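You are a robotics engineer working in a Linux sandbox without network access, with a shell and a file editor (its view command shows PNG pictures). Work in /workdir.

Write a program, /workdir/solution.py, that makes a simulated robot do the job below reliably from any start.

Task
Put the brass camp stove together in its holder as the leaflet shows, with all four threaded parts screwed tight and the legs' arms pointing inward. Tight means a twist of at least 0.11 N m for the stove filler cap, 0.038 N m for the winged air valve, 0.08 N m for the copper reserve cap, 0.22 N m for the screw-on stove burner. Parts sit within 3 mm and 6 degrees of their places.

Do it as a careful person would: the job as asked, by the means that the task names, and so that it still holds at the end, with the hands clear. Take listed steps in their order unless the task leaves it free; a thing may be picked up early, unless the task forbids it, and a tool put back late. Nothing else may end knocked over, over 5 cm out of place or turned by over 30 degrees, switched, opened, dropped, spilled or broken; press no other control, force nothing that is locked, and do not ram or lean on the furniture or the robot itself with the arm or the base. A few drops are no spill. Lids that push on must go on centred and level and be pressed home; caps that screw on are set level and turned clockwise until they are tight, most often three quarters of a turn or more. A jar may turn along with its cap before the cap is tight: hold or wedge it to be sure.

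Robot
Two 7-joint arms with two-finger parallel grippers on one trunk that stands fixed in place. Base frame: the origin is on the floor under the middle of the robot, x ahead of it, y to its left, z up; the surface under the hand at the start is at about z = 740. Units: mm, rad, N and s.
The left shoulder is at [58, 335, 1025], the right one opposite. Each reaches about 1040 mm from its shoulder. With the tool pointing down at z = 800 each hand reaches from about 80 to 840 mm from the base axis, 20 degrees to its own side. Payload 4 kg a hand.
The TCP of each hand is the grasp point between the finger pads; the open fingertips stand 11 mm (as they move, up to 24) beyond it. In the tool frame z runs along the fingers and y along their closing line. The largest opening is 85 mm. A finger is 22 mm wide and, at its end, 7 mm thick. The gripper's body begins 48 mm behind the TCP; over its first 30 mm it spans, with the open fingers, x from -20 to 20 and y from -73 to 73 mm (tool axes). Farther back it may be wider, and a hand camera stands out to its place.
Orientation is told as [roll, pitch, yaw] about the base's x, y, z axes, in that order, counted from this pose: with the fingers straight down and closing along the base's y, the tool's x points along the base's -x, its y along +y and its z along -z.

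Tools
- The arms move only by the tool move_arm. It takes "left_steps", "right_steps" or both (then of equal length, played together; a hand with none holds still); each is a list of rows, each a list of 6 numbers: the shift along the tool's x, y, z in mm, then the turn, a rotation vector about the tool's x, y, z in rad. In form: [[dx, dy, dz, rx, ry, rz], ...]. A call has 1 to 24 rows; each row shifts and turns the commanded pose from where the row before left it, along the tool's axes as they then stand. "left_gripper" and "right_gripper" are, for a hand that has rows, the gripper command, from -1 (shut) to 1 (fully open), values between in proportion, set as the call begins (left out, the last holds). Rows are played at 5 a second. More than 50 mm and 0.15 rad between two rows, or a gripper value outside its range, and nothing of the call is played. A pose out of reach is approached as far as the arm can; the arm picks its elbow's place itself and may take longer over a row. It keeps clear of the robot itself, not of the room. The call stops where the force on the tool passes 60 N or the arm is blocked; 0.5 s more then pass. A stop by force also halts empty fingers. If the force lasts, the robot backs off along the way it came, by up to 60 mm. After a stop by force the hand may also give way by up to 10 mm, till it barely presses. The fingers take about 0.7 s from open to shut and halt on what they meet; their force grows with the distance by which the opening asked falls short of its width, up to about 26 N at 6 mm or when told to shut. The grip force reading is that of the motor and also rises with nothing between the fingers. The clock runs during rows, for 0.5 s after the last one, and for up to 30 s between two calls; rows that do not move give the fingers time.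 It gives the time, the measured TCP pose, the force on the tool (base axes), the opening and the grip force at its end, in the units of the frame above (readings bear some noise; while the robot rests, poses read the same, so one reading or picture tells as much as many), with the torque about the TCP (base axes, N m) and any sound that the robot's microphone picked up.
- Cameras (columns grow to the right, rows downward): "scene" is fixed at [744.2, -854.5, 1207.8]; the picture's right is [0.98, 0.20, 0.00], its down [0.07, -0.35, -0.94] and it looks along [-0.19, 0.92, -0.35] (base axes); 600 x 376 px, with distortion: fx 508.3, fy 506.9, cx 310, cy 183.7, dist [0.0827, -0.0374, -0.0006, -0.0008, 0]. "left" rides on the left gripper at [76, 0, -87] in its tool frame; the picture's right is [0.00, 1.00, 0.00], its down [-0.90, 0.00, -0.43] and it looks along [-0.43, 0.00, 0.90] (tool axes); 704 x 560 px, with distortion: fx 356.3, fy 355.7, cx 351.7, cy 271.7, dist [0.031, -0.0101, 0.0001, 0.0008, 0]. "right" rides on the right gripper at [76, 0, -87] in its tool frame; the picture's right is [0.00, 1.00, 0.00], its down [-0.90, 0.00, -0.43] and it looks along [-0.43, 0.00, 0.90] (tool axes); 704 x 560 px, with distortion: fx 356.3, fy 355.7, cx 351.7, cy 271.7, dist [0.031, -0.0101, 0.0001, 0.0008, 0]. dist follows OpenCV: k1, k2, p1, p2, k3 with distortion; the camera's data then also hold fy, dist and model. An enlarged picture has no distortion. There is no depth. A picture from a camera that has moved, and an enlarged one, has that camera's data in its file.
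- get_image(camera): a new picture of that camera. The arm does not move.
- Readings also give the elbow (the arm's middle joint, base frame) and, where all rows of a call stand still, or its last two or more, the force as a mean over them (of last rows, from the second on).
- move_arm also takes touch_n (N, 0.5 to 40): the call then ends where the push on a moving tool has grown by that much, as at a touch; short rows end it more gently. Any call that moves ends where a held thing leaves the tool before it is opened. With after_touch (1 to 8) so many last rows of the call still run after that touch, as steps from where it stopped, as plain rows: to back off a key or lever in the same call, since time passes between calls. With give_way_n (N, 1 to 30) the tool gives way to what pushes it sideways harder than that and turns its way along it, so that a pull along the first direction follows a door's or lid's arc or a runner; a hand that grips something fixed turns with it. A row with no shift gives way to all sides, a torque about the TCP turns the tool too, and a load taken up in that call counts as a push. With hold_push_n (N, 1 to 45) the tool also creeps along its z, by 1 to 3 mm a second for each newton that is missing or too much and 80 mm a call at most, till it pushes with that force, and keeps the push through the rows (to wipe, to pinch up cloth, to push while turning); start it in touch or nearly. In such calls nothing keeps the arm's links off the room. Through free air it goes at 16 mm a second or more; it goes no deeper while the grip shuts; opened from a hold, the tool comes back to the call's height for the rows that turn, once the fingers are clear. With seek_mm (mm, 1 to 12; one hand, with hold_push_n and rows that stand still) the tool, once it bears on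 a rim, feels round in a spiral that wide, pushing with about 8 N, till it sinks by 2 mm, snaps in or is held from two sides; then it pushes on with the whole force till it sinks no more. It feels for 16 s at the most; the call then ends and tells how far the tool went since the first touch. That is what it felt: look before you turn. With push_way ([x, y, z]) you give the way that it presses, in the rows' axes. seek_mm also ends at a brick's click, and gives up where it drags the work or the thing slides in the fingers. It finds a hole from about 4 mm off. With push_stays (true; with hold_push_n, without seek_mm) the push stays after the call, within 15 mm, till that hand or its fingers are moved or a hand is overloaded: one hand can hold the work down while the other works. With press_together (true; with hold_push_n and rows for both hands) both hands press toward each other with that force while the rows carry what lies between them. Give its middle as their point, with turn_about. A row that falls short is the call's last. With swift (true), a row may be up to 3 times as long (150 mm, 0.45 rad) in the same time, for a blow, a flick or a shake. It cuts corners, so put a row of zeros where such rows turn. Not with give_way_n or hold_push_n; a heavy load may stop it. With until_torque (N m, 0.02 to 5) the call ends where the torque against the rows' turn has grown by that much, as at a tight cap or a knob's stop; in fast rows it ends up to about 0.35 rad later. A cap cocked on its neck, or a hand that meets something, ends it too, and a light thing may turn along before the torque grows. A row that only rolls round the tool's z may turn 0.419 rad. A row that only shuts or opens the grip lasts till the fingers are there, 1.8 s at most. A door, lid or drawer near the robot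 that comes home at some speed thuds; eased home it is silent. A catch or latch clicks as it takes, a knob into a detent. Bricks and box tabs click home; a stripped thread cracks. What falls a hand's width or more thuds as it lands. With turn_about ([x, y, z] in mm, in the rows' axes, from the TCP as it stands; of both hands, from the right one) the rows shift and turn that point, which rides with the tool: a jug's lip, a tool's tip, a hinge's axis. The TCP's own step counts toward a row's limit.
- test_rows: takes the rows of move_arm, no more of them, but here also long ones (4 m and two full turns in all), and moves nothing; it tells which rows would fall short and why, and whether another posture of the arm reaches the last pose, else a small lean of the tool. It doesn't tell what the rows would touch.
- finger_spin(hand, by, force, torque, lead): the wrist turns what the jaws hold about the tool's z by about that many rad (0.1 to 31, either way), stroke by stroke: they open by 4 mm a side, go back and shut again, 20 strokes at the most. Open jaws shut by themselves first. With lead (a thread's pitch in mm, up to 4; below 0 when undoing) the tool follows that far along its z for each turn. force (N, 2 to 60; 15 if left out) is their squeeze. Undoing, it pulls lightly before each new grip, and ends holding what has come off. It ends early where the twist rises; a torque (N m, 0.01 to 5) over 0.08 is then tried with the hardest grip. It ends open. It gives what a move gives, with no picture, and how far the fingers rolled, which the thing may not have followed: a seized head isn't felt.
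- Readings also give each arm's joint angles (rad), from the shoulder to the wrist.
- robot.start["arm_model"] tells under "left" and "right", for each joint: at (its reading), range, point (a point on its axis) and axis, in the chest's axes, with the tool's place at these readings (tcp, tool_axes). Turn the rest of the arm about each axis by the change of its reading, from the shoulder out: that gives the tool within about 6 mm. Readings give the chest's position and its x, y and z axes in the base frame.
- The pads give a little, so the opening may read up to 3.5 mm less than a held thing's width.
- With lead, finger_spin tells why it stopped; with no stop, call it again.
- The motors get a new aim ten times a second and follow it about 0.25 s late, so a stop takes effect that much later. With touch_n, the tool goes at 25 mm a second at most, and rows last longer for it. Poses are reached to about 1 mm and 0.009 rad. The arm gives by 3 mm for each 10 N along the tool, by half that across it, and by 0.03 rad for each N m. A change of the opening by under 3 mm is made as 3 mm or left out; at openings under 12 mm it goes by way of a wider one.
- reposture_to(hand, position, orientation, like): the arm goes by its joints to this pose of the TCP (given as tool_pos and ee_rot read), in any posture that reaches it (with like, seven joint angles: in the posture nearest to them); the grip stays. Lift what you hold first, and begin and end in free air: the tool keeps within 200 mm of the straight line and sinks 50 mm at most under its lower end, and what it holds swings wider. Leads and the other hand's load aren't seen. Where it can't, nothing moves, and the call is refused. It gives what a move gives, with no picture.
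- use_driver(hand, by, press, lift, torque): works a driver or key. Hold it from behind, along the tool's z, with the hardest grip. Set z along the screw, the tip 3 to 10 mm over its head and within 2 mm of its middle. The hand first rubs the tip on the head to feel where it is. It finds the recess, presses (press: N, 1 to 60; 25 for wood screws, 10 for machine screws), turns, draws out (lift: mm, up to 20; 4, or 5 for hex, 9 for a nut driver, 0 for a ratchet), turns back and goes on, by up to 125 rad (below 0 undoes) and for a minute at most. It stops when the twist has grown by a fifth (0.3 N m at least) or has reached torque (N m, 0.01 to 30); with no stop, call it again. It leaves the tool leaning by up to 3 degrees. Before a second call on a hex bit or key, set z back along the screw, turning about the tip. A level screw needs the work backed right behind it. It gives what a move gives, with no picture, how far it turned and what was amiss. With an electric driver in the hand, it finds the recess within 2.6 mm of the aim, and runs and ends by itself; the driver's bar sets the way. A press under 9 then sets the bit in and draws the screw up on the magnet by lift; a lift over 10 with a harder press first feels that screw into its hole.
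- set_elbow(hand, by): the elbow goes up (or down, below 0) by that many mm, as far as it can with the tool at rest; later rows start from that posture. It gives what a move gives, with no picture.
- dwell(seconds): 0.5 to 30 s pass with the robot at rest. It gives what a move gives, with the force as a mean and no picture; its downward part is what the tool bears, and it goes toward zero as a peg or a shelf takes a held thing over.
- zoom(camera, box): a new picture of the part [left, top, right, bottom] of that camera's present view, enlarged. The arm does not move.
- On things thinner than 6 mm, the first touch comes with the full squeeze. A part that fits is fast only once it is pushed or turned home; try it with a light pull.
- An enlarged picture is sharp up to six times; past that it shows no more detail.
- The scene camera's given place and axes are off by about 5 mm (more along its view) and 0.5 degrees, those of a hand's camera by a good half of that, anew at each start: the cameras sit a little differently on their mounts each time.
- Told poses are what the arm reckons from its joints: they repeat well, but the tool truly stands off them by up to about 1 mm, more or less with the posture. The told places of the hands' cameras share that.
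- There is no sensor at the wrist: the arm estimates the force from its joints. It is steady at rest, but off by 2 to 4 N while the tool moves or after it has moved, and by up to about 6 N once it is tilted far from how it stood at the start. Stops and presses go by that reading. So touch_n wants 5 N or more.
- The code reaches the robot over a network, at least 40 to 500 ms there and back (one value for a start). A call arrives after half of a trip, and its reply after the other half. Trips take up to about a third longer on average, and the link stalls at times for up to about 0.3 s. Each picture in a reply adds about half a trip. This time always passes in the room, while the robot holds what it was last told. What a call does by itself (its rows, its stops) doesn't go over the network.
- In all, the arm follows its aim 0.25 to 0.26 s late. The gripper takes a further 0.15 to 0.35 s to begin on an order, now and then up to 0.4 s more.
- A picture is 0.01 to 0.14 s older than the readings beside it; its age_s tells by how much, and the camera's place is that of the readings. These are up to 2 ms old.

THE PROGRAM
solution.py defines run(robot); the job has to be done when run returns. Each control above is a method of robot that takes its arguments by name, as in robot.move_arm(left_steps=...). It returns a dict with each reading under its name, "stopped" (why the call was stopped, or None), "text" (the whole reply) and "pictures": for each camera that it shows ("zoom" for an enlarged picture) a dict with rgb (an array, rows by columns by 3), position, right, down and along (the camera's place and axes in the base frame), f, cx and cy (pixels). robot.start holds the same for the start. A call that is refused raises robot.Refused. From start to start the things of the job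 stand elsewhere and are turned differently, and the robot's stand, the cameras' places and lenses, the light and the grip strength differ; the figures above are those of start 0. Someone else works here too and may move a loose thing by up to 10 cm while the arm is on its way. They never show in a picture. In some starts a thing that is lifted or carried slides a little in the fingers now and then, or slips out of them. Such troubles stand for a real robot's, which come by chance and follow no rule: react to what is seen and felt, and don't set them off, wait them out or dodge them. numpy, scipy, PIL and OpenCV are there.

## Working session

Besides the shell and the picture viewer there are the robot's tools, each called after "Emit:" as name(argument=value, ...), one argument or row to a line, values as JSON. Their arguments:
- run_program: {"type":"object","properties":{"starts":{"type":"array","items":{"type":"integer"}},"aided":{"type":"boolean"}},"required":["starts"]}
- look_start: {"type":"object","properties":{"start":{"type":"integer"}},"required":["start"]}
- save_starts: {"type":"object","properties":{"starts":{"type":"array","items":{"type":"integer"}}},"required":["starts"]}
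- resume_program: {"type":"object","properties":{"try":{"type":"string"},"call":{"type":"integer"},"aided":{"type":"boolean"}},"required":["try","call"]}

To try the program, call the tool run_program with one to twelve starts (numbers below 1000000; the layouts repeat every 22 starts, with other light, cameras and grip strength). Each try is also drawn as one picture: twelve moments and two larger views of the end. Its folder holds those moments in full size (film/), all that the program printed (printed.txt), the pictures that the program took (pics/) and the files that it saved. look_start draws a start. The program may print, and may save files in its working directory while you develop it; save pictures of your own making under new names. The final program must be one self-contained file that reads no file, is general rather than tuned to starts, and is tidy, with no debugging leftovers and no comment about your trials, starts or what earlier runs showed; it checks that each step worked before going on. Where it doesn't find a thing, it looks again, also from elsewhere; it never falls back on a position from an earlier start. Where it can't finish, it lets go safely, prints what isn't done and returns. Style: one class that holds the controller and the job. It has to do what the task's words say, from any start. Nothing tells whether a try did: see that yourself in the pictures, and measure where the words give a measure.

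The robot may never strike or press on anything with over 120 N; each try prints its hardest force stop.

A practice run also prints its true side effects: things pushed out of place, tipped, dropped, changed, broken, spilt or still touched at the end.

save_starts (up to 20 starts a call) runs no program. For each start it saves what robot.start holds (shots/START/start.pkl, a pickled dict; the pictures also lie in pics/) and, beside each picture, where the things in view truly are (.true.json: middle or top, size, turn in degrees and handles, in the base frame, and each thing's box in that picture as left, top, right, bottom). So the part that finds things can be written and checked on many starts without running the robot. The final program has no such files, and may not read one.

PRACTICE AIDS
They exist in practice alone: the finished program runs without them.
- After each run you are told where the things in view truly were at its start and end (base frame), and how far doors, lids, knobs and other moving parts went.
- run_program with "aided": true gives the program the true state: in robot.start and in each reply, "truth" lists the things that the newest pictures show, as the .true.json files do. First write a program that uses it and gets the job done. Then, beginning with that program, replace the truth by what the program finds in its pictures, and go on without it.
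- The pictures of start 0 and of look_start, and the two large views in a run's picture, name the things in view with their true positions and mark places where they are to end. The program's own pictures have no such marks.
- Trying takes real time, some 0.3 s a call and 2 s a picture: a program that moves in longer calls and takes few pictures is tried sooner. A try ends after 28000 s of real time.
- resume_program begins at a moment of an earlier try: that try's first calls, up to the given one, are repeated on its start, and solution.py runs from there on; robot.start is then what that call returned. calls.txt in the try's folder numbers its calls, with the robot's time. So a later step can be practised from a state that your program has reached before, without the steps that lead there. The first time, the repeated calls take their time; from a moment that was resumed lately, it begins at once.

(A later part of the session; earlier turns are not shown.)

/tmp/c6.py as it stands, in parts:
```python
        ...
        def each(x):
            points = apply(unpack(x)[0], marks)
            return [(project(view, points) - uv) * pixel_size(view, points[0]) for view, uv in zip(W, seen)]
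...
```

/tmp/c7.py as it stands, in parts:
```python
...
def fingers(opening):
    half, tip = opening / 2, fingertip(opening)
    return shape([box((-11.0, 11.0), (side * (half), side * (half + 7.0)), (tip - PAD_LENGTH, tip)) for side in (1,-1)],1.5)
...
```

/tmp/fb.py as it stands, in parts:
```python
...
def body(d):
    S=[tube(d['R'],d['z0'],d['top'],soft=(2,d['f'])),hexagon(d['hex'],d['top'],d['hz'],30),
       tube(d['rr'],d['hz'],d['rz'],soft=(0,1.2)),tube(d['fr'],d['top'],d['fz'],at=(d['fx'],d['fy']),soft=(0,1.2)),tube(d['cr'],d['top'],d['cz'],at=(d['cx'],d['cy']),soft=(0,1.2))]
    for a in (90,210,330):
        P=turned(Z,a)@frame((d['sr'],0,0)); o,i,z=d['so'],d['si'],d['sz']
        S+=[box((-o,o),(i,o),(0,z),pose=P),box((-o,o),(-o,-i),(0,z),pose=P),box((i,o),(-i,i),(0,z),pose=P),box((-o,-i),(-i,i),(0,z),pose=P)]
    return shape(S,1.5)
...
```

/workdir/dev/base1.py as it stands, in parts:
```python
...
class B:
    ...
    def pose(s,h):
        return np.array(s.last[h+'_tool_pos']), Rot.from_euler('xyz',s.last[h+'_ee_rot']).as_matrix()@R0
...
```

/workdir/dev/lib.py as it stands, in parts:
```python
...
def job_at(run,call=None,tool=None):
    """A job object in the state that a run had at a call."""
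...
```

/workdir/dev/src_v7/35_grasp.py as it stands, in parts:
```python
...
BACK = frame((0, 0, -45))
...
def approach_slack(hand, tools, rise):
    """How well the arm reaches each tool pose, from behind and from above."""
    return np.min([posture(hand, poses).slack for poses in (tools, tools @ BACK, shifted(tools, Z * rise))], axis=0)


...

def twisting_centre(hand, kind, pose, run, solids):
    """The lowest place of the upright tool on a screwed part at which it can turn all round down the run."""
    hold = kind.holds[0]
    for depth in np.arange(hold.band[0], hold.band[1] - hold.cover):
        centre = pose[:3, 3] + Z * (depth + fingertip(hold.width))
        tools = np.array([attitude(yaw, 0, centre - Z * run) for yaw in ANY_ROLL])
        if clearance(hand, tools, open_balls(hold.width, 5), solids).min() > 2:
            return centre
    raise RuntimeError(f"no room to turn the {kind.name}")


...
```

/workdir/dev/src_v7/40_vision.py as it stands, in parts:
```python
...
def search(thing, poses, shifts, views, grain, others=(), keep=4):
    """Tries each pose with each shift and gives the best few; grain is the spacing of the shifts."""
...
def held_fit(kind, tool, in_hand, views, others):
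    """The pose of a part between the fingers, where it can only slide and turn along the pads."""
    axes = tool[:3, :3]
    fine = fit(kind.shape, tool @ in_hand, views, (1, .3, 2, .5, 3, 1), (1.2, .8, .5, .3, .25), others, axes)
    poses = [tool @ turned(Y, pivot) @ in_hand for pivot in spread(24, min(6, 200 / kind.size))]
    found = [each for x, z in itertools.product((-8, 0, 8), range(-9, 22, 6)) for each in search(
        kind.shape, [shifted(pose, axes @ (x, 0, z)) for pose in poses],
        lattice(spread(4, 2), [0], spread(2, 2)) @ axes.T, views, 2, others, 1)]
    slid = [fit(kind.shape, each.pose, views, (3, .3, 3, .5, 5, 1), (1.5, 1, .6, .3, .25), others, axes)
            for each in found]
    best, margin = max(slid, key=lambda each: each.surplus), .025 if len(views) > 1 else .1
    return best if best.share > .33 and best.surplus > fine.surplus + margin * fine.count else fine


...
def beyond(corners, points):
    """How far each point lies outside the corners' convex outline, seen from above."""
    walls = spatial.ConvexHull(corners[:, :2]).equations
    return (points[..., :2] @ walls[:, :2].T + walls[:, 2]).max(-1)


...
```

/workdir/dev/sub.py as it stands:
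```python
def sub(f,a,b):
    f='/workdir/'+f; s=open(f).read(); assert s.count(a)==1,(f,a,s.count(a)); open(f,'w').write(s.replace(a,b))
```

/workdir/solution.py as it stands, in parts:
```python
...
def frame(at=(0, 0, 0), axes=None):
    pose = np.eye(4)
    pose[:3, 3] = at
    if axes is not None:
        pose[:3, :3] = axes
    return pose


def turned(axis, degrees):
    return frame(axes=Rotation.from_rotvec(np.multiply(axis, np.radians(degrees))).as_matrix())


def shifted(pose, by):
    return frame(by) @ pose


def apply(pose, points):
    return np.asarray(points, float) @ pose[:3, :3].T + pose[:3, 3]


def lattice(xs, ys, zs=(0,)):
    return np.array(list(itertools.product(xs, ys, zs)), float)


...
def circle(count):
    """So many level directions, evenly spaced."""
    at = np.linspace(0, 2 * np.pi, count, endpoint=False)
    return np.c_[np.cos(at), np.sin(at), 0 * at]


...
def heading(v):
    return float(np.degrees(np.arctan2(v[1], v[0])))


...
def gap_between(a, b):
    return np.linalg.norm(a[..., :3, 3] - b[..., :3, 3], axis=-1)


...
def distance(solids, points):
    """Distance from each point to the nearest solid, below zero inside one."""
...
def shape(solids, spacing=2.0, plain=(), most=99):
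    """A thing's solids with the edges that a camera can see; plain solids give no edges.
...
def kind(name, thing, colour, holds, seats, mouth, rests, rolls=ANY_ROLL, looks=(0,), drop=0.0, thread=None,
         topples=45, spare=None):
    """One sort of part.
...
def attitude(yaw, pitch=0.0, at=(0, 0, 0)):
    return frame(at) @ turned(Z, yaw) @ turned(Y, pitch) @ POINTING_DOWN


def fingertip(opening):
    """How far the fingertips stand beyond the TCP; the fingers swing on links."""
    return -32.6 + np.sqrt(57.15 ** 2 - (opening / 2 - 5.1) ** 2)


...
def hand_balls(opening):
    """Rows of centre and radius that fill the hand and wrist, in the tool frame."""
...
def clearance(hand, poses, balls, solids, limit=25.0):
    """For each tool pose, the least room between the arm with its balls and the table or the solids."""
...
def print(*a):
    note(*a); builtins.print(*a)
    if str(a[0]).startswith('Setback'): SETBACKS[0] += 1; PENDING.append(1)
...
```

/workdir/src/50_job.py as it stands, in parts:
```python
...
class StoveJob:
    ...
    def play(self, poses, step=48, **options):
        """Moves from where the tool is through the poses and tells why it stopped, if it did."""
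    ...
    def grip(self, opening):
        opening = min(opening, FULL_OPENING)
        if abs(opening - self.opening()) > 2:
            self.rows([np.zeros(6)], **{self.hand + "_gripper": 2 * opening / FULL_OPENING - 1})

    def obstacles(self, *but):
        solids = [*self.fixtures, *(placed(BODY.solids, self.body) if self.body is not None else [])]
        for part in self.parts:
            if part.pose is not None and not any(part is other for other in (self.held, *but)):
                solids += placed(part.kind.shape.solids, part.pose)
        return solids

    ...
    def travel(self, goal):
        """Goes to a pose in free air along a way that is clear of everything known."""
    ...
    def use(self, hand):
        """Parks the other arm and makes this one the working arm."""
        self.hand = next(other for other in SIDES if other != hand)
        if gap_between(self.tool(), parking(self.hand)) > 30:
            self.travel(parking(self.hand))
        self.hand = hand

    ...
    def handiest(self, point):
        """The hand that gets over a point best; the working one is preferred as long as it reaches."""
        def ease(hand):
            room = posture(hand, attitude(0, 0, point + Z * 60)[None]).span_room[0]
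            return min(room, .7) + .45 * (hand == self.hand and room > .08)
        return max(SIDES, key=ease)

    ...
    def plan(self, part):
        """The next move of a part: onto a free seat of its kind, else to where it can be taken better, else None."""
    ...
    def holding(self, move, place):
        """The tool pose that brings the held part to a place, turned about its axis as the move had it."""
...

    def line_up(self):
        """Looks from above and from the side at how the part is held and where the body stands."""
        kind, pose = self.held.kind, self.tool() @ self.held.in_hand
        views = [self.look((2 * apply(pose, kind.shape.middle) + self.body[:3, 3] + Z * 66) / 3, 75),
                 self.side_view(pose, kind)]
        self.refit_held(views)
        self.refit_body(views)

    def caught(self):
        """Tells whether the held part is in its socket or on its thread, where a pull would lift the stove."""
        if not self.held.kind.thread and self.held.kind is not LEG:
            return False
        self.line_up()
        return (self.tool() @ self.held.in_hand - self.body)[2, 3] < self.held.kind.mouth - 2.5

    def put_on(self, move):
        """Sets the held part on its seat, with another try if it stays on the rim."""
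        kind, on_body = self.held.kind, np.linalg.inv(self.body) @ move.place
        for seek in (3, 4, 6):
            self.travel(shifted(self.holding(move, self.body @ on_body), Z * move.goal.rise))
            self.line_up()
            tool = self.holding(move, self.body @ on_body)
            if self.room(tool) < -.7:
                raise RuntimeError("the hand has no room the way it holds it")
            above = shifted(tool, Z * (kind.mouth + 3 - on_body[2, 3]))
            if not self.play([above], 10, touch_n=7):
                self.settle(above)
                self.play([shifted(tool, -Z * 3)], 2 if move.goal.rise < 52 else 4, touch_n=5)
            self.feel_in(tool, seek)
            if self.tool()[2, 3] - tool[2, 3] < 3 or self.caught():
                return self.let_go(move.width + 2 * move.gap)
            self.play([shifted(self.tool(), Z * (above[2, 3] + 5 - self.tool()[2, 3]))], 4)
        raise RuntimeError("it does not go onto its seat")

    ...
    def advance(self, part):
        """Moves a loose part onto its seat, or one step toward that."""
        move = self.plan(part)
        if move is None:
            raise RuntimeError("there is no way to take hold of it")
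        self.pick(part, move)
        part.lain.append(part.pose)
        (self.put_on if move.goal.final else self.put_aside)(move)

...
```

```bash
cd /workdir; awk '$1>=825 && $1<=880' runs/045_start113/log.txt | cut -c1-190; echo ----; grep -n "" runs/045_start26/log.txt | awk '/== burner/{c++} c>=2' | head -48 | cut -d: -f2- | cut -c1-190; echo ---; grep -B3 -A2 WEAK runs/045_start19/log.txt | cut -c1-160 | head -40
```

```text
 827  1536  reach: part moved [0.3 0.2 0. ] err [0.  0.3 0.1]
 832  1542  picked 6.5
 835  1557 UNWIND None [0.363, 0.759, -0.028, 1.0, 0.014, 1.368, -1.169]
 841  1576  held [-10.6  -1.   26.8] [ 0.5 -2.6  2.3] 0.47 284
 841  1576  body [0.1 0.  0. ] 0.0 0.57 579
 846  1585    touch=5 [618.7 109.3 959.2] F [ 0.  -2.1 -1. ] Mz 0.02 gap 6.5 r5 the force on the tool ch
 847  1603    hold_=8 seek_=3 [621.  106.8 957. ] F [-1.2 -1.6  6.8] Mz -0.11 gap 6.8  since the first touch: [2.1, -2.1, -2.1]
 849  1605    touch=5 [619.  108.7 957.1] F [-2.4 -2.1 -0.3] Mz -0.11 gap 6.5 r4 the force on the tool ch
 852  1606  held [ 4.9 -3.6 -2.2] [ 1.5  2.  -0.2] 0.53 318
 852  1606  body [-0.   0.2  0. ] -0.0 0.56 547
 857  1614  held [0.8 1.  0.1] [-0.4  0.3  0.1] 0.59 324
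 857  1614  body [-0.  -0.2  0. ] 0.1 0.61 628
 862  1623    touch=5 [618.7 109.7 953.9] F [-1.3 -2.4  0.9] Mz -0.03 gap 6.5 r6 the force on the tool ch
 863  1637    hold_=8 seek_=4 [617.9 113.2 934.7] F [-1.8 -0.5 -0.2] Mz 0.05 gap 6.5 r3 it sank and bears again, ince the first touch: [-1.1, 3.7, -19.5]
 865  1640    touch=5 [618.7 110.5 932.2] F [ 0.5 -1.8 -0.6] Mz 0.09 gap 6.8 r3 the force on the tool ch
 865  1640  let go at [-0.  71.4 33.7]
 867  1642 == leg real 2494
 874  1649  body [0.  0.1 0. ] -0.0 0.58 868
 874  1649  found l [616.8 106.8 783.3] tilt 0.9 misfit [0.8 0.  0.9 0.4] [2, 0.67, 0.72, 0.85]
 874  1649 == leg real 2501
 880  1657  found l [310.2  73.6 752.7] tilt 2.9 moved 2 [2, 0.64, 0.69, 0.88]
 880  1657  plan l seat 0 cost 14 w 6 gap 6 lean 3/0 tip [ -0.  -0. 100.] 0s
----
 520   923 == burner real 1679
 527   935  found r [ 906.5 -145.2  749.1] tilt 71.3 moved 0 [2, 0.65, 0.7, 0.85]
 527   935  plan r [ 611.2 -122.8  740. ] 0 cost 110 w 38 gap 6 lean 29/60 tip [-4.3  0.  36.3] 19s
 536   963  reach: part moved [-0.   0.2 -0.8] err [-0.   0.3 -0.3]
 538   966  picked 38.1
 541   973  held [-0.5  0.1  0.3] [-0.   0.  -0.2] 0.77 240
 544   979    touch=5 [ 616.  -137.9  788.3] F [ 4.5  1.5 -0.4] Mz 0.55 gap 38.1 r11 the force on the tool ch
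 544   979  let go at [  60.7 -144.    -8.8]
 546   981 == burner real 1744
 552   989  found r [ 612.2 -123.5  740.8] tilt 0.5 moved 1 [2, 0.66, 0.72, 0.81]
 552   989  plan r seat 0 cost 25 w 38 gap 6 lean 5/5 tip [-0.9 -0.  28.8] 1s
 560   999  reach: part moved [-0.  -0.1 -0.3] err [ 0.2  0.2 -0.7]
Setback with the burner: it slipped in the fingers.
 562  1003  RECOVER 26.9 0.0
 565  1007 == burner real 1764
hunt burner [([624, -142, 758], 0.5), ([634, -14, 842], 0.13)]
 580  1030  found r [ 609.2 -120.6  749.4] tilt 71.1 moved 1 [2, 0.6, 0.65, 0.81]
 580  1030  plan r [515.2 -38.8 740. ] 0 cost 51 w 38 gap 6 lean 41/30 tip [-4.5  0.  31. ] 11s
 589  1049  reach: part moved [-0.8  0.4 -0.2] err [-0.3  0.3  0.2]
 591  1052  picked 38.1
 594  1058  held [ 0.   0.1 -0. ] [0.  0.2 0.1] 0.78 139
 597  1064    touch=5 [515.4 -45.9 790.4] F [ 1.7 -0.5  2.5] Mz 0.13 gap 38.1 r11 the force on the tool ch
 597  1064  let go at [ -67.  -152.9   -8.9]
 599  1067 == burner real 1825
 605  1074  found r [515.9 -38.6 740.9] tilt 0.7 moved 1 [2, 0.58, 0.63, 0.83]
 605  1074  plan l seat 0 cost 26 w 38 gap 6 lean 1/0 tip [ 0.   0.  31.7] 0s
 615  1091  reach: part moved [0.2 0.3 0. ] err [ 0.4 -0.4 -0.3]
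 617  1094  picked 38.1
 621  1098  held [0.7 0.  0. ] [0.  0.6 1.1] 0.58 460
 621  1098  body [-0.  -0.1 -0. ] -0.0 0.71 649
 626  1106    touch=5 [671.9  21.6 891.6] F [-0.9  0.4  0.8] Mz -0.04 gap 38.1 r6 the force on the tool ch
 626  1106  let go at [-0.   0.3 88.2]
 628  1108 == burner real 1861
 635  1114  body [-0.1 -0.   0. ] 0.1 0.68 562
 635  1114  found l [671.   21.2 837.2] tilt 0.3 misfit [0.1 7.2 0.3 0. ] [2, 0.69, 0.75, 0.92]
 645  1130  reach: part moved [-0.2  0.2  0.2] err [ 0.3 -0.1  0.3]
 699  1269    until=0.24 [669.5  20.5 884. ] F [-2.5 -1.4 -0.7] Mz 0.56 gap 38.1 
 704  1278    until=0.24 [671.5  21.7 884.4] F [-0.1  2.3  0.1] Mz -0.58 gap 38.1 r2 the torque grew by the a
 706  1280  borne 0.68 idle -0.17 open -0.13 [0.55] 1
 707  1282  tight? True
 707  1282 == burner real 2026
 714  1288  body [ 0.1 -0.1  0. ] -0.0 0.70 597
 714  1288  found l [671.4  21.1 829.9] tilt 0.2 misfit [ 0.3 -0.1  0.2  0. ] [2, 0.71, 0.77, 0.92]
 714  1288 == inner flame cap real 2031
 720  1297  found l [804.2  61.8 740.4] tilt 1.9 moved 1 [2, 0.51, 0.57, 0.96]
 720  1297  plan l seat 0 cost 42 w 20 gap 6 lean 15/15 tip [-5.8  0.   9.8] 6s
 729  1314  reach: part moved [ 0.5 -0.5 -0.1] err [-0.9 -0.  -1.2]
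 731  1316  picked 20.5
---
hunt inner flame cap [([846, -94, 748], 0.55), ([187, 102, 763], 0.3)]
  90   224 == inner flame cap real 686
  99   253  found r [845.9 -94.2 739.4] tilt 3.6 moved 1 [3, 0.44, 0.47, 0.97]
 108   277  WEAK r [192.3  93.9 756.4] tilt 82.1 moved 9 [3, 0.22, 0.23, 0.95, 'unsure']
 119   312  WEAK l [563.4 149.5 776.8] tilt 67.7 moved 14 [3, 0.24, 0.26, 0.82]
 128   336  WEAK l [291.2 224.8 752.4] tilt 72.7 moved 16 [3, 0.23, 0.25, 0.96]
 138   366  WEAK l [215.4 160.2 743. ] tilt 75.0 moved 24 [3, 0.2, 0.26, 0.96]
 149   399  WEAK l [338.4 252.5 770.3] tilt 61.6 moved 13 [3, 0.17, 0.18, 0.96]
 158   425  WEAK l [651.2  35.4 762.4] tilt 95.4 moved 25 [3, 0.21, 0.23, 0.79]
 169   458  WEAK l [345.7 289.1 740.8] tilt 65.8 moved 28 [3, 0.19, 0.26, 0.9]
 178   480  WEAK l [191.5 121.4 756.4] tilt 78.4 moved 5 [3, 0.16, 0.17, 0.97]
 189   512  WEAK l [286.2 159.3 753.5] tilt 50.5 moved 20 [3, 0.24, 0.26, 0.88]
hunt air valve [([489, -150, 750], 0.33), ([551, -201, 758], 0.3)]
 189   512 == air valve real 1107
 199   549  WEAK l [ 490.4 -142.3  759.2] tilt 118.1 moved 15 [3, 0.29, 0.31, 0.94]
 206   576  found r [ 558.9 -199.5  750.7] tilt 115.1 moved 19 [2, 0.65, 0.71, 0.81]
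hunt reserve cap [([761, 29, 761], 0.43)]
```

```bash
cd /workdir; grep -B9 -A8 "did not close" runs/045_start15/log.txt runs/045_start50/log.txt -h | cut -c1-190; echo; awk '$1>=985 && $1<=1020' runs/045_start25/log.txt | cut -c1-190
```

```text
 327   606    touch=5 [688.1 182.9 765.2] F [-2.5  0.   1. ] Mz 0.01 gap 32.4 r7 the force on the tool ch
 330   609  picked 25.2
 334   619  held [-0.2  0.1  0.5] [-0.  -1.9  0.5] 0.66 178
 337   625    touch=5 [ 626.4 -124.2  776.1] F [-1.6  0.8  2.6] Mz -0.21 gap 25.2 
 337   625  let go at [ 135.2 -119.5    6.3]
 339   627 == air valve real 1261
 346   641  found r [ 643.9 -123.8  752.6] tilt 2.0 moved 3 [2, 0.61, 0.67, 0.91]
 346   641  plan r seat 0 cost 15 w 25 gap 6 lean 2/0 tip [ 0.  -0.   8.5] 1s
 354   652  reach: part moved [-0.4  0.2  0. ] err [ 1.  -0.5  0.3]
Setback with the air valve: the fingers did not close on it as they should.
 357   656  RECOVER 16.0 0.1
 357   656 == air valve real 1293
 366   675  WEAK r [ 641.8 -115.3  756. ] tilt 57.3 moved 9 [3, 0.04, 0.19, 0.01]
hunt air valve [([737, -157, 764], 0.43)]
 381   708  found r [ 737.3 -156.5  752.6] tilt 1.0 moved 1 [2, 0.62, 0.69, 0.89]
 381   708  plan r seat 0 cost 20 w 25 gap 6 lean 1/0 tip [-0.   0.   8.5] 0s
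 390   719  reach: part moved [-0.1 -0.2  0.3] err [0.2 0.3 0.9]
 392   722  picked 24.8
--
 376   814  picked 24.7
 381   828  held [0.7 0.  2.9] [-0.   2.5 -0.1] 0.71 148
 384   835    touch=5 [639.6 -92.2 775.1] F [0.3 3.4 2.2] Mz -0.08 gap 24.7 
 384   835  let go at [178.8 -91.8   5.2]
 386   837 == air valve real 1585
 386   837 UNWIND None [1.559, 1.494, 1.365, 1.887, 0.7, -0.714, 1.166]
 395   861  found r [659.5 -99.6 752. ] tilt 0.6 moved 3 [2, 0.6, 0.68, 0.9]
 395   861  plan r seat 0 cost 14 w 25 gap 6 lean 1/0 tip [ 0.  -0.   8.5] 0s
 404   876  reach: part moved [0.2 0.4 0.2] err [ 0.9  0.1 -0.5]
Setback with the air valve: the fingers did not close on it as they should.
 407   880  RECOVER 16.1 0.1
 407   880 == air valve real 1613
 416   902  WEAK r [648.7 -84.5 773. ] tilt 171.0 moved 28 [3, 0.02, 0.12, 0.0]
hunt air valve [([703, -173, 763], 0.47)]
 431   937  found r [ 702.  -172.9  752.1] tilt 0.9 moved 1 [2, 0.62, 0.69, 0.88]
 431   937  plan r seat 0 cost 18 w 25 gap 6 lean 1/0 tip [0.  0.  8.5] 0s
 440   950  reach: part moved [-0.1 -0.1  0.2] err [-0.1  0.3  0.9]
 442   953  picked 24.7

 990  1746  reach: part moved [-0.3 -0.8  0.2] err [ 0.6 -0.3  0.4]
 995  1752  picked 6.4
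 999  1758  held [ 6.  -0.1  4.2] [0.  3.6 0.2] 0.63 282
 999  1758  body [ 0.1 -0.   0. ] -0.0 0.60 612
1004  1767    touch=5 [584.3 -13.3 935.8] F [-1.2 -1.4  1.2] Mz 0.13 gap 6.4 r5 the force on the tool ch
1005  1784    hold_=8 seek_=3 [583.2 -11.  934.6] F [-0.6 -1.9  7.2] Mz 0.07 gap 6.4  since the first touch: [-1.4, 2.6, -1.1]
1007  1787    touch=5 [583.7 -12.7 934.3] F [-0.7 -1.9 -1.9] Mz -0.01 gap 6.4 r4 the force on the tool ch
1010  1788  held [-2.1  0.  -0.8] [-0.1 -0.8 -0.2] 0.64 277
1010  1788  body [-0.1 -0.2  0. ] 0.0 0.64 608
1015  1795  held [1.4 0.1 0.1] [-0.   0.8  0.2] 0.64 272
1015  1795  body [ 0.  -0.1  0. ] 0.0 0.64 633
1020  1806    touch=5 [584.6 -14.7 910.5] F [-0.7 -1.8  0.9] Mz 0.01 gap 6.4 
1020  1806  let go at [ 61.3 -35.   33.1]
```

```bash
cd /workdir; grep -c "no plan" runs/0[34]*/log.txt | grep -v ":0"; grep -H "Not done\|Stopped" runs/0[34]*/printed.txt | grep Stopped | cut -c6-120; cat dev/lib.py; cat dev/laydown.py | head -60
```

```text
runs/033_start19/log.txt:11
runs/037_start11/log.txt:4
runs/041_start11/log.txt:3
030_start19/printed.txt:Stopped: UNTIL.
031_start48/printed.txt:Stopped: the air valve could not be brought onto its seat.
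032_start19/printed.txt:Stopped: the leg was not found.
033_start19/printed.txt:Stopped: SETBACKS.
036_start0/printed.txt:Stopped: the spirit cup was not found.
036_start10/printed.txt:Stopped: the reserve cap was not found.
036_start12/printed.txt:Stopped: UNTIL.
036_start14/printed.txt:Stopped: the filler cap was not found.
036_start2/printed.txt:Stopped: the filler cap was not found.
036_start3/printed.txt:Stopped: the spirit cup was not found.
036_start5/printed.txt:Stopped: UNTIL.
036_start6/printed.txt:Stopped: the reserve cap was not found.
036_start8/printed.txt:Stopped: the reserve cap was not found.
036_start9/printed.txt:Stopped: the inner flame cap was not found.
037_start0/printed.txt:Stopped: the windshield was not found.
037_start1/printed.txt:Stopped: UNTIL.
037_start10/printed.txt:Stopped: UNTIL.
037_start11/printed.txt:Stopped: SETBACKS.
037_start13/printed.txt:Stopped: the outer flame cap was not found.
037_start14/printed.txt:Stopped: SETBACKS.
037_start15/printed.txt:Stopped: UNTIL.
037_start17/printed.txt:Stopped: the air valve was not found.
037_start4/printed.txt:Stopped: UNTIL.
037_start6/printed.txt:Stopped: UNTIL.
037_start7/printed.txt:Stopped: the air valve could not be brought onto its seat.
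037_start8/printed.txt:Stopped: UNTIL.
038_start11/printed.txt:Stopped: SETBACKS.
039_start116/printed.txt:Stopped: the reserve cap was not found.
039_start124/printed.txt:Stopped: the leg was not found.
040_start124/printed.txt:Stopped: the inner flame cap was not found.
042_start199/printed.txt:Stopped: the spirit cup was not found.
import glob,pickle,json,sys,time
for _f in sorted(glob.glob('/workdir/src/[0-8]*.py')): exec(compile(open(_f).read(),_f,'exec'))
np.set_printoptions(precision=2,suppress=True,linewidth=170)
def load(f): return pickle.load(open(f,'rb'))
def rgb_of(view): return (255*np.clip((np.exp(view.levels[0])-20)/255,0,1)**.7).astype(np.uint8)
def draw(view,P,col=(0,255,255),im=None):
    if im is None: im=rgb_of(view).copy()
    for u,v in project(view,P):
        if abs(u)<3000 and abs(v)<3000: cv2.circle(im,(int(u*16),int(v*16)),12,col,-1,cv2.LINE_AA,4)
    return im
def save(f,im): cv2.imwrite(f,im[...,::-1])
def tile(ims,cols,w):
    h=int(w*.8); ims=[cv2.resize(i,(w,h),interpolation=cv2.INTER_AREA) for i in ims]; ims+=[0*ims[0]]*(-len(ims)%cols)
    return np.vstack([np.hstack(ims[i:i+cols]) for i in range(0,len(ims),cols)])
def truths(s):
    T=[]
    for c in ['scene','left','right']:
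        for t in json.load(open(f'/workdir/shots/{s}/pics/000_{c}.true.json'))['things']:
            if not any(t['name']==u['name'] and t['centre']==u['centre'] for u in T): T.append(t)
    return T
NAMES = {'stove filler cap': FILLER, 'copper reserve cap': RESERVE, 'winged air valve': VALVE, 'spirit cup': CUP,
         'screw-on stove burner': BURNER, 'inner flame cap': INNER, 'black outer flame cap': OUTER,
         'stove windshield': WINDSHIELD, 'stove leg': LEG, 'iron pot ring': RING}
RUNS={s:f'/workdir/runs/011_start{s}' for s in (1,5,7,11,13,14,15,16)}; RUNS[0]='/workdir/runs/010_start0'
def picture(f):
    j=json.load(open(f[:-4]+'.json')); j={k:(np.array(v) if isinstance(v,list) else v) for k,v in j.items()}
    j['rgb']=cv2.imread(f)[...,::-1].copy(); return j
def run_views(d,keep=lambda l:True,mounted=False):
    L=load(d+'/log.pkl'); F=sorted(glob.glob(d+'/pics/*_zoom.png'),key=lambda f:int(f.split('/')[-1].split('_')[0]))[-len(L):]; out=[]
    for i,(l,f) in enumerate(zip(L,F)):
        l['index']=i
        if keep(l):
            v=make_view(picture(f),placed(hand_solids(l['opening']),l['tool'])); v.camera=v.hand=l.get('camera',l['hand'])
            v.told=v.pose; v.carrier=shifted(l['tool'],-l['offset']) if v.camera!='scene' else np.eye(4)
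            if mounted: v.pose=shifted(v.told if abs(l['mount'][:3,3]).max()<60 else v.carrier,l['offset'])@l['mount']; v.white=l['white']
            v.tag=l['tag']; v.tool=l['tool']; v.log=l; out.append(v)
    return out
def start_views(d):
    return [make_view(picture(f'{d}/pics/000_{c}.png')) for c in ('scene','left','right')]
CAL=load('/workdir/dev/cal.pkl')
def calibrated(s,keep):
    V=run_views(RUNS[s],keep)
    for v in V: v.pose=v.told@CAL[s][1][v.hand]
    return V
def true_fixtures(s):
    out=placed(BODY.solids+HOLDER.solids,CAL[s][0])
    for t in load(RUNS[s]+'/truth.pkl'):
        P=frame((*t['centre'][:2],TABLE))@turned(Z,t['yaw']); k={'stove leaflet':LEAFLET,'stove frame board':RACK,'stove burner board':BOARD}.get(t['name'])
        if k: out+=placed(k.solids+(BOARD_FITTINGS.solids if k is BOARD else RACK_FITTINGS.solids if k is RACK else []),P)
    return out
def whiten(V,body):
    ring=apply(body,[(r*np.cos(a),r*np.sin(a),-9) for r in (130,160,190) for a in np.arange(0,6.28,.1)])
    for h in set(v.hand for v in V):
        W=[v for v in V if v.hand==h]
        for v in W: v.white=np.zeros(3)
        w=greyest(np.vstack([colours(v,ring,2)[shows(v,ring,placed(BODY.solids[:1],body))] for v in W]))
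        for v in W: v.white=w
def job_at(run,call=None,tool=None):
    """A job object in the state that a run had at a call."""
    SS=load(f'/workdir/runs/{run}/states.pkl'); call=max(c for c in SS if call is None or c<=call); S=SS[call]
    job=StoveJob.__new__(StoveJob); job.held=None; job.call_no=call
    job.parts=[Record(kind=kind,lain=[],seat=kind.seats[ORDER[:i].count(kind)]) for i,kind in enumerate(ORDER)]
    for k,v in S.items():
        if k not in ('parts','held','fixtures'): setattr(job,k,v)
    job.fixtures=[Record(**s) for s in S['fixtures']]
    for p,d in zip(job.parts,S['parts']): vars(p).update({k:v for k,v in d.items() if k!='seat'})
    L=[l for l in load(f'/workdir/runs/{run}/log.pkl') if l['call']<=call and l['hand']==job.hand]
    job._tool=L[-1]['tool']; job._open=L[-1]['opening']; job.tool=lambda:job._tool; job.opening=lambda:job._open
    return job
def clean_views(run,twin,calls,opening):
    """Views of a run without logging, corrected with the calibration of a logged run of the same start."""
    d='/workdir/runs/'+run; job=job_at(twin); L=load(f'/workdir/runs/{twin}/log.pkl'); told={}
    for l in L: told.setdefault(l['camera'],l['mount'])
    zc=[int(l.split()[0]) for l in open(d+'/calls.txt') if l.split()[-1]=='zoom']
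    F=sorted(glob.glob(d+'/pics/*_zoom.png'),key=lambda f:int(f.split('/')[-1].split('_')[0])); out={}; tool=None
    lens={h:make_view(picture(f'{d}/pics/000_{h}.png')) for h in SIDES}
    for c,f in zip(zc,F):
        if c in calls:
            p=picture(f); v=make_view(p); cam='scene' if p['position'][1]<-700 else calls[c]; v.camera=cam
            if cam!='scene':
                full=[x for x in L if x['camera']==cam and x['tag']=='over'][0]; G=run_views(f'/workdir/runs/{twin}',lambda l:l['call']==[x for x in L if x['camera']==cam][1]['call'])[0]
                tool=shifted(v.pose@np.linalg.inv(told[cam]),job.offsets[cam]); v.pose=tool@job.mounts[cam]
            else: v.pose=job.mounts['scene']
            v.tool=tool; v.white=job.whites[cam]; v.screen=placed(hand_solids(opening),tool); out[c]=v
    return job,out

# practice only: lets a part go once over the table, to try out picking it up from there
LAID = []
_put_on = StoveJob.put_on
def put_on(self, move):
    part = self.held
    if part.kind in LAY_KINDS and not any(part is p for p in LAID):
        LAID.append(part)
        goal = shifted(move.end, Z * move.goal.rise)
        way = route(self.hand, self.tool(), goal, self.balls(), self.obstacles(), True)
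        self.play(way[:max(1, int(len(way) * LAY_AT[len(LAID) % len(LAY_AT)]))])
        say(self, ' LAYDOWN', (self.tool() @ part.in_hand)[:3, 3])
        self.grip(part.width + 22); self.call('dwell', seconds=1); self.grip(0)
    return _put_on(self, move)
StoveJob.put_on = put_on
def _truth(self, part):
    for t in self.reply.get('truth') or []:
        if NAMES.get(t.get('name')) is part.kind: note('   truth', str(t)[:230])
wrap('plan', _truth)
```

```bash
cd /workdir; sed -n 1,110p src/10_geometry.py
```

```text
# ---------------------------------------------------------------- poses (4 x 4 matrices, mm)

def unit(v):
    v = np.asarray(v, float)
    return v / np.maximum(np.linalg.norm(v, axis=-1, keepdims=True), 1e-9)


def frame(at=(0, 0, 0), axes=None):
    pose = np.eye(4)
    pose[:3, 3] = at
    if axes is not None:
        pose[:3, :3] = axes
    return pose


def turned(axis, degrees):
    return frame(axes=Rotation.from_rotvec(np.multiply(axis, np.radians(degrees))).as_matrix())


def shifted(pose, by):
    return frame(by) @ pose


def apply(pose, points):
    return np.asarray(points, float) @ pose[:3, :3].T + pose[:3, 3]


def lattice(xs, ys, zs=(0,)):
    return np.array(list(itertools.product(xs, ys, zs)), float)


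def spread(reach, step):
    return np.arange(-round(reach / step), round(reach / step) + 1) * step


def circle(count):
    """So many level directions, evenly spaced."""
    at = np.linspace(0, 2 * np.pi, count, endpoint=False)
    return np.c_[np.cos(at), np.sin(at), 0 * at]


def angle(a, b):
    return float(np.degrees(np.arccos(np.clip(unit(a) @ unit(b), -1, 1))))


def heading(v):
    return float(np.degrees(np.arctan2(v[1], v[0])))


def plumb(pose, pivot=0):
    """The pose stood upright about the point at this height on its axis."""
    return frame(apply(pose, Z * pivot) - Z * pivot) @ turned(Z, heading(pose[:3, 0]))


def turn_between(a, b):
    """Rotation vector, in the axes of pose a, that turns it into pose b."""
    return Rotation.from_matrix(a[:3, :3].T @ b[:3, :3]).as_rotvec()


def gap_between(a, b):
    return np.linalg.norm(a[..., :3, 3] - b[..., :3, 3], axis=-1)


def turn_size(a, b):
    """The angle between poses, in rad."""
    return np.arccos(np.clip(((a[..., :3, :3] * b[..., :3, :3]).sum((-2, -1)) - 1) / 2, -1, 1))


def between(a, b, count):
    """Evenly spaced poses that lead from a to b in so many steps."""
    poses = np.tile(np.eye(4), (count + 1, 1, 1))
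    poses[:, :3, 3] = np.linspace(a[:3, 3], b[:3, 3], count + 1)
    poses[:, :3, :3] = a[:3, :3] @ Rotation.from_rotvec(np.linspace(0, turn_between(a, b), count + 1)).as_matrix()
    return poses


# ---------------------------------------------------------------- shapes made of tubes and prisms

def tube(radius, z0, z1, bore=0.0, at=(0, 0), soft=(0, 0), pose=np.eye(4)):
    """Round solid along z; soft holds the fillets of its lower and upper rim."""
    return Record(pose=pose @ frame((*at, 0)), radius=radius, bore=bore, z=(z0, z1), soft=soft, corners=None)


def prism(corners, z0, z1, soft=0.0, pose=np.eye(4)):
    """Convex polygon, its corners anticlockwise, drawn out along z."""
    corners = np.array(corners, float)
    middle = corners.mean(0)
    corners = corners - middle
    run = np.roll(corners, -1, 0) - corners
    walls = unit(np.c_[run[:, 1], -run[:, 0]])
    return Record(pose=pose @ frame((*middle, 0)), radius=np.linalg.norm(corners, axis=1).max(), bore=0.0,
                  z=(z0, z1), soft=(soft, soft), corners=corners, walls=walls, reach=(walls * corners).sum(1))


def box(x, y, z, soft=0.0, pose=np.eye(4)):
    (x0, x1), (y0, y1) = sorted(x), sorted(y)
    return prism([(x0, y0), (x1, y0), (x1, y1), (x0, y1)], *z, soft, pose)


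def hexagon(flats, z0, z1, first=0.0):
    at = np.radians(first + 60 * np.arange(6))
    return prism(np.c_[np.cos(at), np.sin(at)] * flats / np.sqrt(3), z0, z1)


def placed(solids, pose):
    return [Record(**{**vars(s), "pose": pose @ s.pose}) for s in solids]
```

```bash
cd /workdir; export OMP_NUM_THREADS=1 OPENBLAS_NUM_THREADS=1; python3 - <<'E'
exec(open('dev/sub.py').read())
sub('src/35_grasp.py','''def twisting_centre(''','''def choose_shove(hand, kind, pose, marks, solids):
    """The two tool poses between which the shut fingers push a part farthest into the open, or None."""
    points, shoves = apply(pose, kind.shape.points), []
    foot = np.r_[points.mean(0)[:2], points[:, 2].min()]
    around = np.vstack([circle(15) * (kind.size + out) + Z * (10 + out / 3) for out in (4, 16, 30)])
    for way, yaw in itertools.product(circle(24), range(0, 360, 90)):
        steps = np.outer(np.arange(0, 37, 6), way)
        behind = foot + way * (((points - foot) @ way).min() - 17) + Z * (fingertip(0) + 2.5)
        tools = np.array([attitude(heading(way) + yaw, 0, behind + step) for step in steps])
        room = clearance(hand, np.vstack([tools, tools @ BACK]), hand_balls(0), solids, 2.4).min()
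        free = distance(solids, points[::8] + Z * 3 + steps[:, None]).min() > 0 and beyond(marks, foot + steps[-1]) < 30
        if free and room > 1.5 and approach_slack(hand, tools, 0).min() > .05:
            shoves.append(((distance(solids, foot + steps[-1] + around) > 7).mean() + room / 10, tools[[0, -1]]))
    return max(shoves, key=lambda each: each[0])[1] if shoves else None


def twisting_centre(''')
sub('src/50_job.py','''        move = self.plan(part)
        if move is None:
            raise RuntimeError("there is no way to take hold of it")
        self.pick''','''        move = self.plan(part)
        if move is None:
            return self.shove(part)
        self.pick''')
sub('src/50_job.py','''    def line_up(self):
''','''    def shove(self, part):
        """Pushes a part round which the fingers have no room a little way into the open."""
        self.use(self.handiest(part.pose[:3, 3]))
        tools = choose_shove(self.hand, part.kind, part.pose, self.marks, self.obstacles(part))
        if tools is None:
            raise RuntimeError("there is no way to take hold of it")
        self.grip(0)
        self.travel(tools[0] @ BACK)
        if not self.play([tools[0]], 4, touch_n=7):
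            self.play([tools[1]], 2, touch_n=7)
            part.pose = shifted(part.pose, .8 * (self.tool() - tools[0])[:3, 3])
        self.play([self.tool() @ BACK], 15)
        self.grip(20)

    def line_up(self):
''')
sub('src/50_job.py','''    def caught(self):
''','''    def hover(self, move, on_body):
        """Holds the part over its seat and lines it up; does so once more if it has slid in the fingers."""
        for _ in range(2):
            before = self.held.in_hand
            self.travel(shifted(self.holding(move, self.body @ on_body), Z * move.goal.rise))
            self.line_up()
            if gap_between(before, self.held.in_hand) < 4:
                break

    def caught(self):
''')
sub('src/50_job.py','''            self.travel(shifted(self.holding(move, self.body @ on_body), Z * move.goal.rise))
            self.line_up()
            tool =''','''            self.hover(move, on_body)
            tool =''')
sub('src/40_vision.py','''    found = [each for x, z in itertools.product((-8, 0, 8), range(-9, 22, 6)) for each in search(
        kind.shape, [shifted(pose, axes @ (x, 0, z)) for pose in poses],
''','''    slides = lattice((-8, 0, 8), [0], range(-9, 22 if kind.size < 40 else 34, 6))
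    found = [each for slide in slides for each in search(
        kind.shape, [shifted(pose, axes @ slide) for pose in poses],
''')
E
./build.sh; awk 'length>120' solution.py
cat > /tmp/sh.py <<'E'
exec(open('/workdir/dev/lib.py').read())
for run,call,i in (('041_start11',354,2),('041_start11',399,2),('041_start11',405,2),('037_start11',None,None)):
    if call is None: continue
    job=job_at(run,call+1 if call!=354 else 355); part=job.parts[i]
    if part.pose is None: print('none',job.call_no); continue
    t=time.time(); T=choose_shove('right',part.kind,part.pose,job.marks,job.obstacles(part))
    print(job.call_no,part.pose[:3,3],None if T is None else T[:,:3,3],round(time.time()-t,1))
    part.failures=[]; part.lain=[]
    m=job.plan(part); print(' before',m and round(m.cost))
    part.pose=shifted(part.pose,.8*(T[1]-T[0])[:3,3]); m=job.plan(part); print(' after',m and round(m.cost))
E
python3 /tmp/sh.py; cat dev/laymix.py; cat dev/force_straighten.py
```

```text
354 [ 603.28 -123.66  752.48] [[ 620.71 -135.44  768.54]
 [ 595.26 -109.98  768.54]] 0.9
 before None
 after None
399 [ 612.57 -135.09  752.78] [[ 644.92 -158.08  768.9 ]
 [ 613.74 -140.08  768.9 ]] 0.8
 before None
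 after 83
405 [ 611.82 -134.5   752.76] [[ 644.01 -157.61  768.49]
 [ 612.84 -139.61  768.49]] 0.8
 before None
 after 86

# practice only: three kinds of part per start are let go once in mid-carry
_init = StoveJob.__init__
def init(self, robot):
    global LAY_KINDS, LAY_AT, UNTIL
    _init(self, robot)
    rng = np.random.default_rng(int(robot.start['pictures']['scene']['rgb'].sum()))
    pool = [FILLER, RESERVE, VALVE, CUP, BURNER, INNER, OUTER, WINDSHIELD]
    LAY_KINDS = [pool[i] for i in rng.choice(8, 3, replace=False, p=np.array([2, 2, 1, 3, 1, 3, 3, 3]) / 18)]
    LAY_AT = list(rng.uniform(.15, 1, 3)); UNTIL = 1 + max(ORDER.index(k) for k in LAY_KINDS)
    note('LAY', [k.name for k in LAY_KINDS])
StoveJob.__init__ = init
TIME_LIMIT = 3000; STOP_AT_SETBACK = 9

# practice only: the leg fallback is run on every leg once it is in
_mount2 = StoveJob.mount
def mount(self, part):
    _mount2(self, part)
    if part.kind is LEG:
        part.done = False
        try: self.straighten(part)
        except RuntimeError as e: print('STRAIGHTEN FAILED', e); self.recover()
        _mount2(self, part)
StoveJob.mount = mount
```

```bash
cd /workdir; export OMP_NUM_THREADS=1 OPENBLAS_NUM_THREADS=1; cat > /tmp/sh2.py <<'E'
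exec(open('/workdir/dev/lib.py').read())
job=job_at('041_start11',355); part=job.parts[2]; kind,pose,solids,marks,hand=part.kind,part.pose,job.obstacles(part),job.marks,'right'
points = apply(pose, kind.shape.points); foot = np.r_[points.mean(0)[:2], points[:, 2].min()]
print(foot,pose[:3,2],job.body[:3,3],apply(np.linalg.inv(job.body),foot))
around = np.vstack([circle(15) * (kind.size + out) + Z * (10 + out / 3) for out in (4, 16, 30)])
for way in circle(24):
    steps = np.outer(np.arange(0, 37, 6), way); row=[]
    for yaw in range(0,360,90):
        behind = foot + way * (((points - foot) @ way).min() - 17) + Z * (fingertip(0) + 2.5)
        tools = np.array([attitude(heading(way) + yaw, 0, behind + step) for step in steps])
        row.append((round(clearance(hand, np.vstack([tools, tools @ BACK]), hand_balls(0), solids, 2.4).min(),1),round(approach_slack(hand, tools, 0).min(),2)))
    print(round(heading(way)),[tuple(map(float,r)) for r in row],round(distance(solids, points[::8] + Z * 3 + steps[:, None]).min(),1),round(float(beyond(marks, foot + steps[-1]))),round((distance(solids, foot + steps[-1] + around) > 7).mean(),2))
E
python3 /tmp/sh2.py
```

```text
[ 600.02 -114.75  741.71] [-0.31  0.85 -0.43] [669.67 -49.26 749.  ] [ -2.44 -95.58  -7.29]
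0 [(-11.0, 0.39), (-11.0, 0.65), (-11.0, 0.66), (-11.0, 0.66)] -4.9 -86 0.33
15 [(-5.8, 0.13), (-16.7, 0.66), (-5.8, 0.66), (-16.7, 0.66)] -5.1 -92 0.2
30 [(-1.9, -0.13), (-16.7, 0.66), (-1.9, 0.66), (-16.7, 0.66)] -5.1 -97 0.18
45 [(-1.1, -0.09), (-16.7, 0.67), (-1.1, 0.67), (-16.7, 0.67)] -5.0 -99 0.16
60 [(-3.1, 0.18), (-16.7, 0.68), (-3.1, 0.68), (-16.7, 0.68)] -5.1 -99 0.18
75 [(-8.6, 0.44), (-16.7, 0.69), (-8.6, 0.69), (-16.7, 0.64)] -5.1 -97 0.22
90 [(-14.3, 0.7), (-10.3, 0.7), (-14.3, 0.7), (-10.3, 0.36)] -4.9 -92 0.31
105 [(-16.6, 0.72), (-0.7, 0.72), (-16.6, 0.72), (-0.7, 0.09)] -4.9 -86 0.4
120 [(-14.6, 0.73), (2.4, 0.73), (-14.6, 0.73), (0.4, -0.18)] -5.0 -78 0.56
135 [(-12.3, 0.72), (2.4, 0.72), (-12.3, 0.72), (0.6, -0.09)] 2.8 -69 0.6
150 [(-16.3, 0.72), (-3.1, 0.72), (-16.3, 0.72), (-3.1, 0.17)] 2.8 -59 0.78
165 [(-16.7, 0.71), (-8.7, 0.71), (-16.7, 0.61), (-8.7, 0.43)] 2.8 -50 0.82
180 [(-24.1, 0.71), (-17.5, 0.71), (-24.1, 0.35), (-17.5, 0.7)] 2.8 -42 0.93
-165 [(-25.9, 0.71), (-28.7, 0.71), (-25.9, 0.1), (-28.7, 0.71)] 2.8 -35 0.96
-150 [(-22.7, 0.72), (-30.8, 0.72), (-22.7, -0.15), (-30.8, 0.72)] 2.8 -31 0.98
-135 [(-21.4, 0.72), (-30.8, 0.72), (-21.4, -0.08), (-30.8, 0.72)] 2.8 -28 1.0
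-120 [(-26.1, 0.72), (-30.8, 0.72), (-26.1, 0.18), (-30.8, 0.72)] 2.8 -28 0.98
-105 [(-28.2, 0.72), (-27.9, 0.66), (-28.2, 0.43), (-27.9, 0.72)] 2.8 -30 0.96
-90 [(-23.3, 0.72), (-15.4, 0.39), (-23.3, 0.68), (-15.4, 0.72)] 2.8 -35 0.93
-75 [(-16.7, 0.73), (-9.0, 0.12), (-16.7, 0.73), (-9.0, 0.73)] 2.8 -42 0.82
-60 [(-14.8, 0.72), (-3.1, -0.14), (-14.8, 0.72), (-3.1, 0.72)] 2.8 -50 0.76
-45 [(-20.7, 0.7), (0.6, -0.14), (-12.3, 0.7), (2.4, 0.7)] 2.8 -59 0.6
-30 [(-21.5, 0.68), (0.2, 0.12), (-14.9, 0.68), (2.4, 0.68)] -5.0 -68 0.56
-15 [(-14.5, 0.65), (-2.6, 0.38), (-14.5, 0.67), (-2.6, 0.67)] -4.9 -77 0.4
```

```bash
cd /workdir; export OMP_NUM_THREADS=1 OPENBLAS_NUM_THREADS=1; python3 - <<'E'
import re
s=open('src/35_grasp.py').read()
a=s.index('def choose_shove'); b=s.index('def twisting_centre')
s=s[:a]+'''def choose_shove(hand, kind, pose, marks, solids):
    """The two tool poses between which the shut fingers push a part farthest into the open, or None."""
    points, shoves = apply(pose, kind.shape.points), []
    foot = np.r_[points.mean(0)[:2], points[:, 2].min()]
    around = np.vstack([circle(15) * (kind.size + out) + Z * (10 + out / 3) for out in (4, 16, 30)])
    stances = np.array([frame(Z * (2.5 + lean / 5)) @ turned(Z, side) @ attitude(0, lean, Z * 0) @ turned(Z, roll)
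                        for lean in (0, 25) for side in range(0, 360, 90) for roll in range(0, 360, 90)])
    for way in circle(24):
        steps = np.outer(np.arange(0, 37, 9), way)
        if distance(solids, points[::8] + Z * 3 + steps[:, None]).min() < 0 or beyond(marks, foot + steps[-1]) > 30:
            continue
        behind = frame(foot + way * (((points - foot) @ way).min() - 17)) @ turned(Z, heading(way))
        tools = np.array([shifted(behind, step) @ stances @ frame(-Z * fingertip(0)) for step in steps])
        room = np.min([clearance(hand, each, hand_balls(0), solids, 2) for each in (*tools, *(tools @ BACK))], axis=0)
        good = (room > 1.5) & (np.minimum(*(approach_slack(hand, each, 0) for each in tools[[0, -1]])) > .05)
        if good.any():
            shoves.append(((distance(solids, foot + steps[-1] + around) > 7).mean(), tools[[0, -1], good.argmax()]))
    return max(shoves, key=lambda each: each[0])[1] if shoves else None


'''.replace('attitude(0, lean, Z * 0)','attitude(0, lean)')+s[b:]
open('src/35_grasp.py','w').write(s)
E
./build.sh; awk 'length>120' solution.py; sed -i "s/None if T is None else T\[:,:3,3\]/None if T is None else (T[:,:3,3],T[0,:3,2],heading((T[1]-T[0])[:3,3]))/" /tmp/sh.py; python3 /tmp/sh.py
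```

```text
354 [ 603.28 -123.66  752.48] (array([[ 620.71, -135.44,  768.54],
       [ 595.26, -109.98,  768.54]]), array([ 0.,  0., -1.]), 134.99999999999997) 1.2
 before None
 after None
399 [ 612.57 -135.09  752.78] (array([[ 644.92, -158.08,  768.9 ],
       [ 613.74, -140.08,  768.9 ]]), array([ 0.,  0., -1.]), 150.0) 1.2
 before None
 after 83
405 [ 611.82 -134.5   752.76] (array([[ 644.01, -157.61,  768.49],
       [ 612.84, -139.61,  768.49]]), array([ 0.,  0., -1.]), 150.0) 1.3
 before None
 after 86
```

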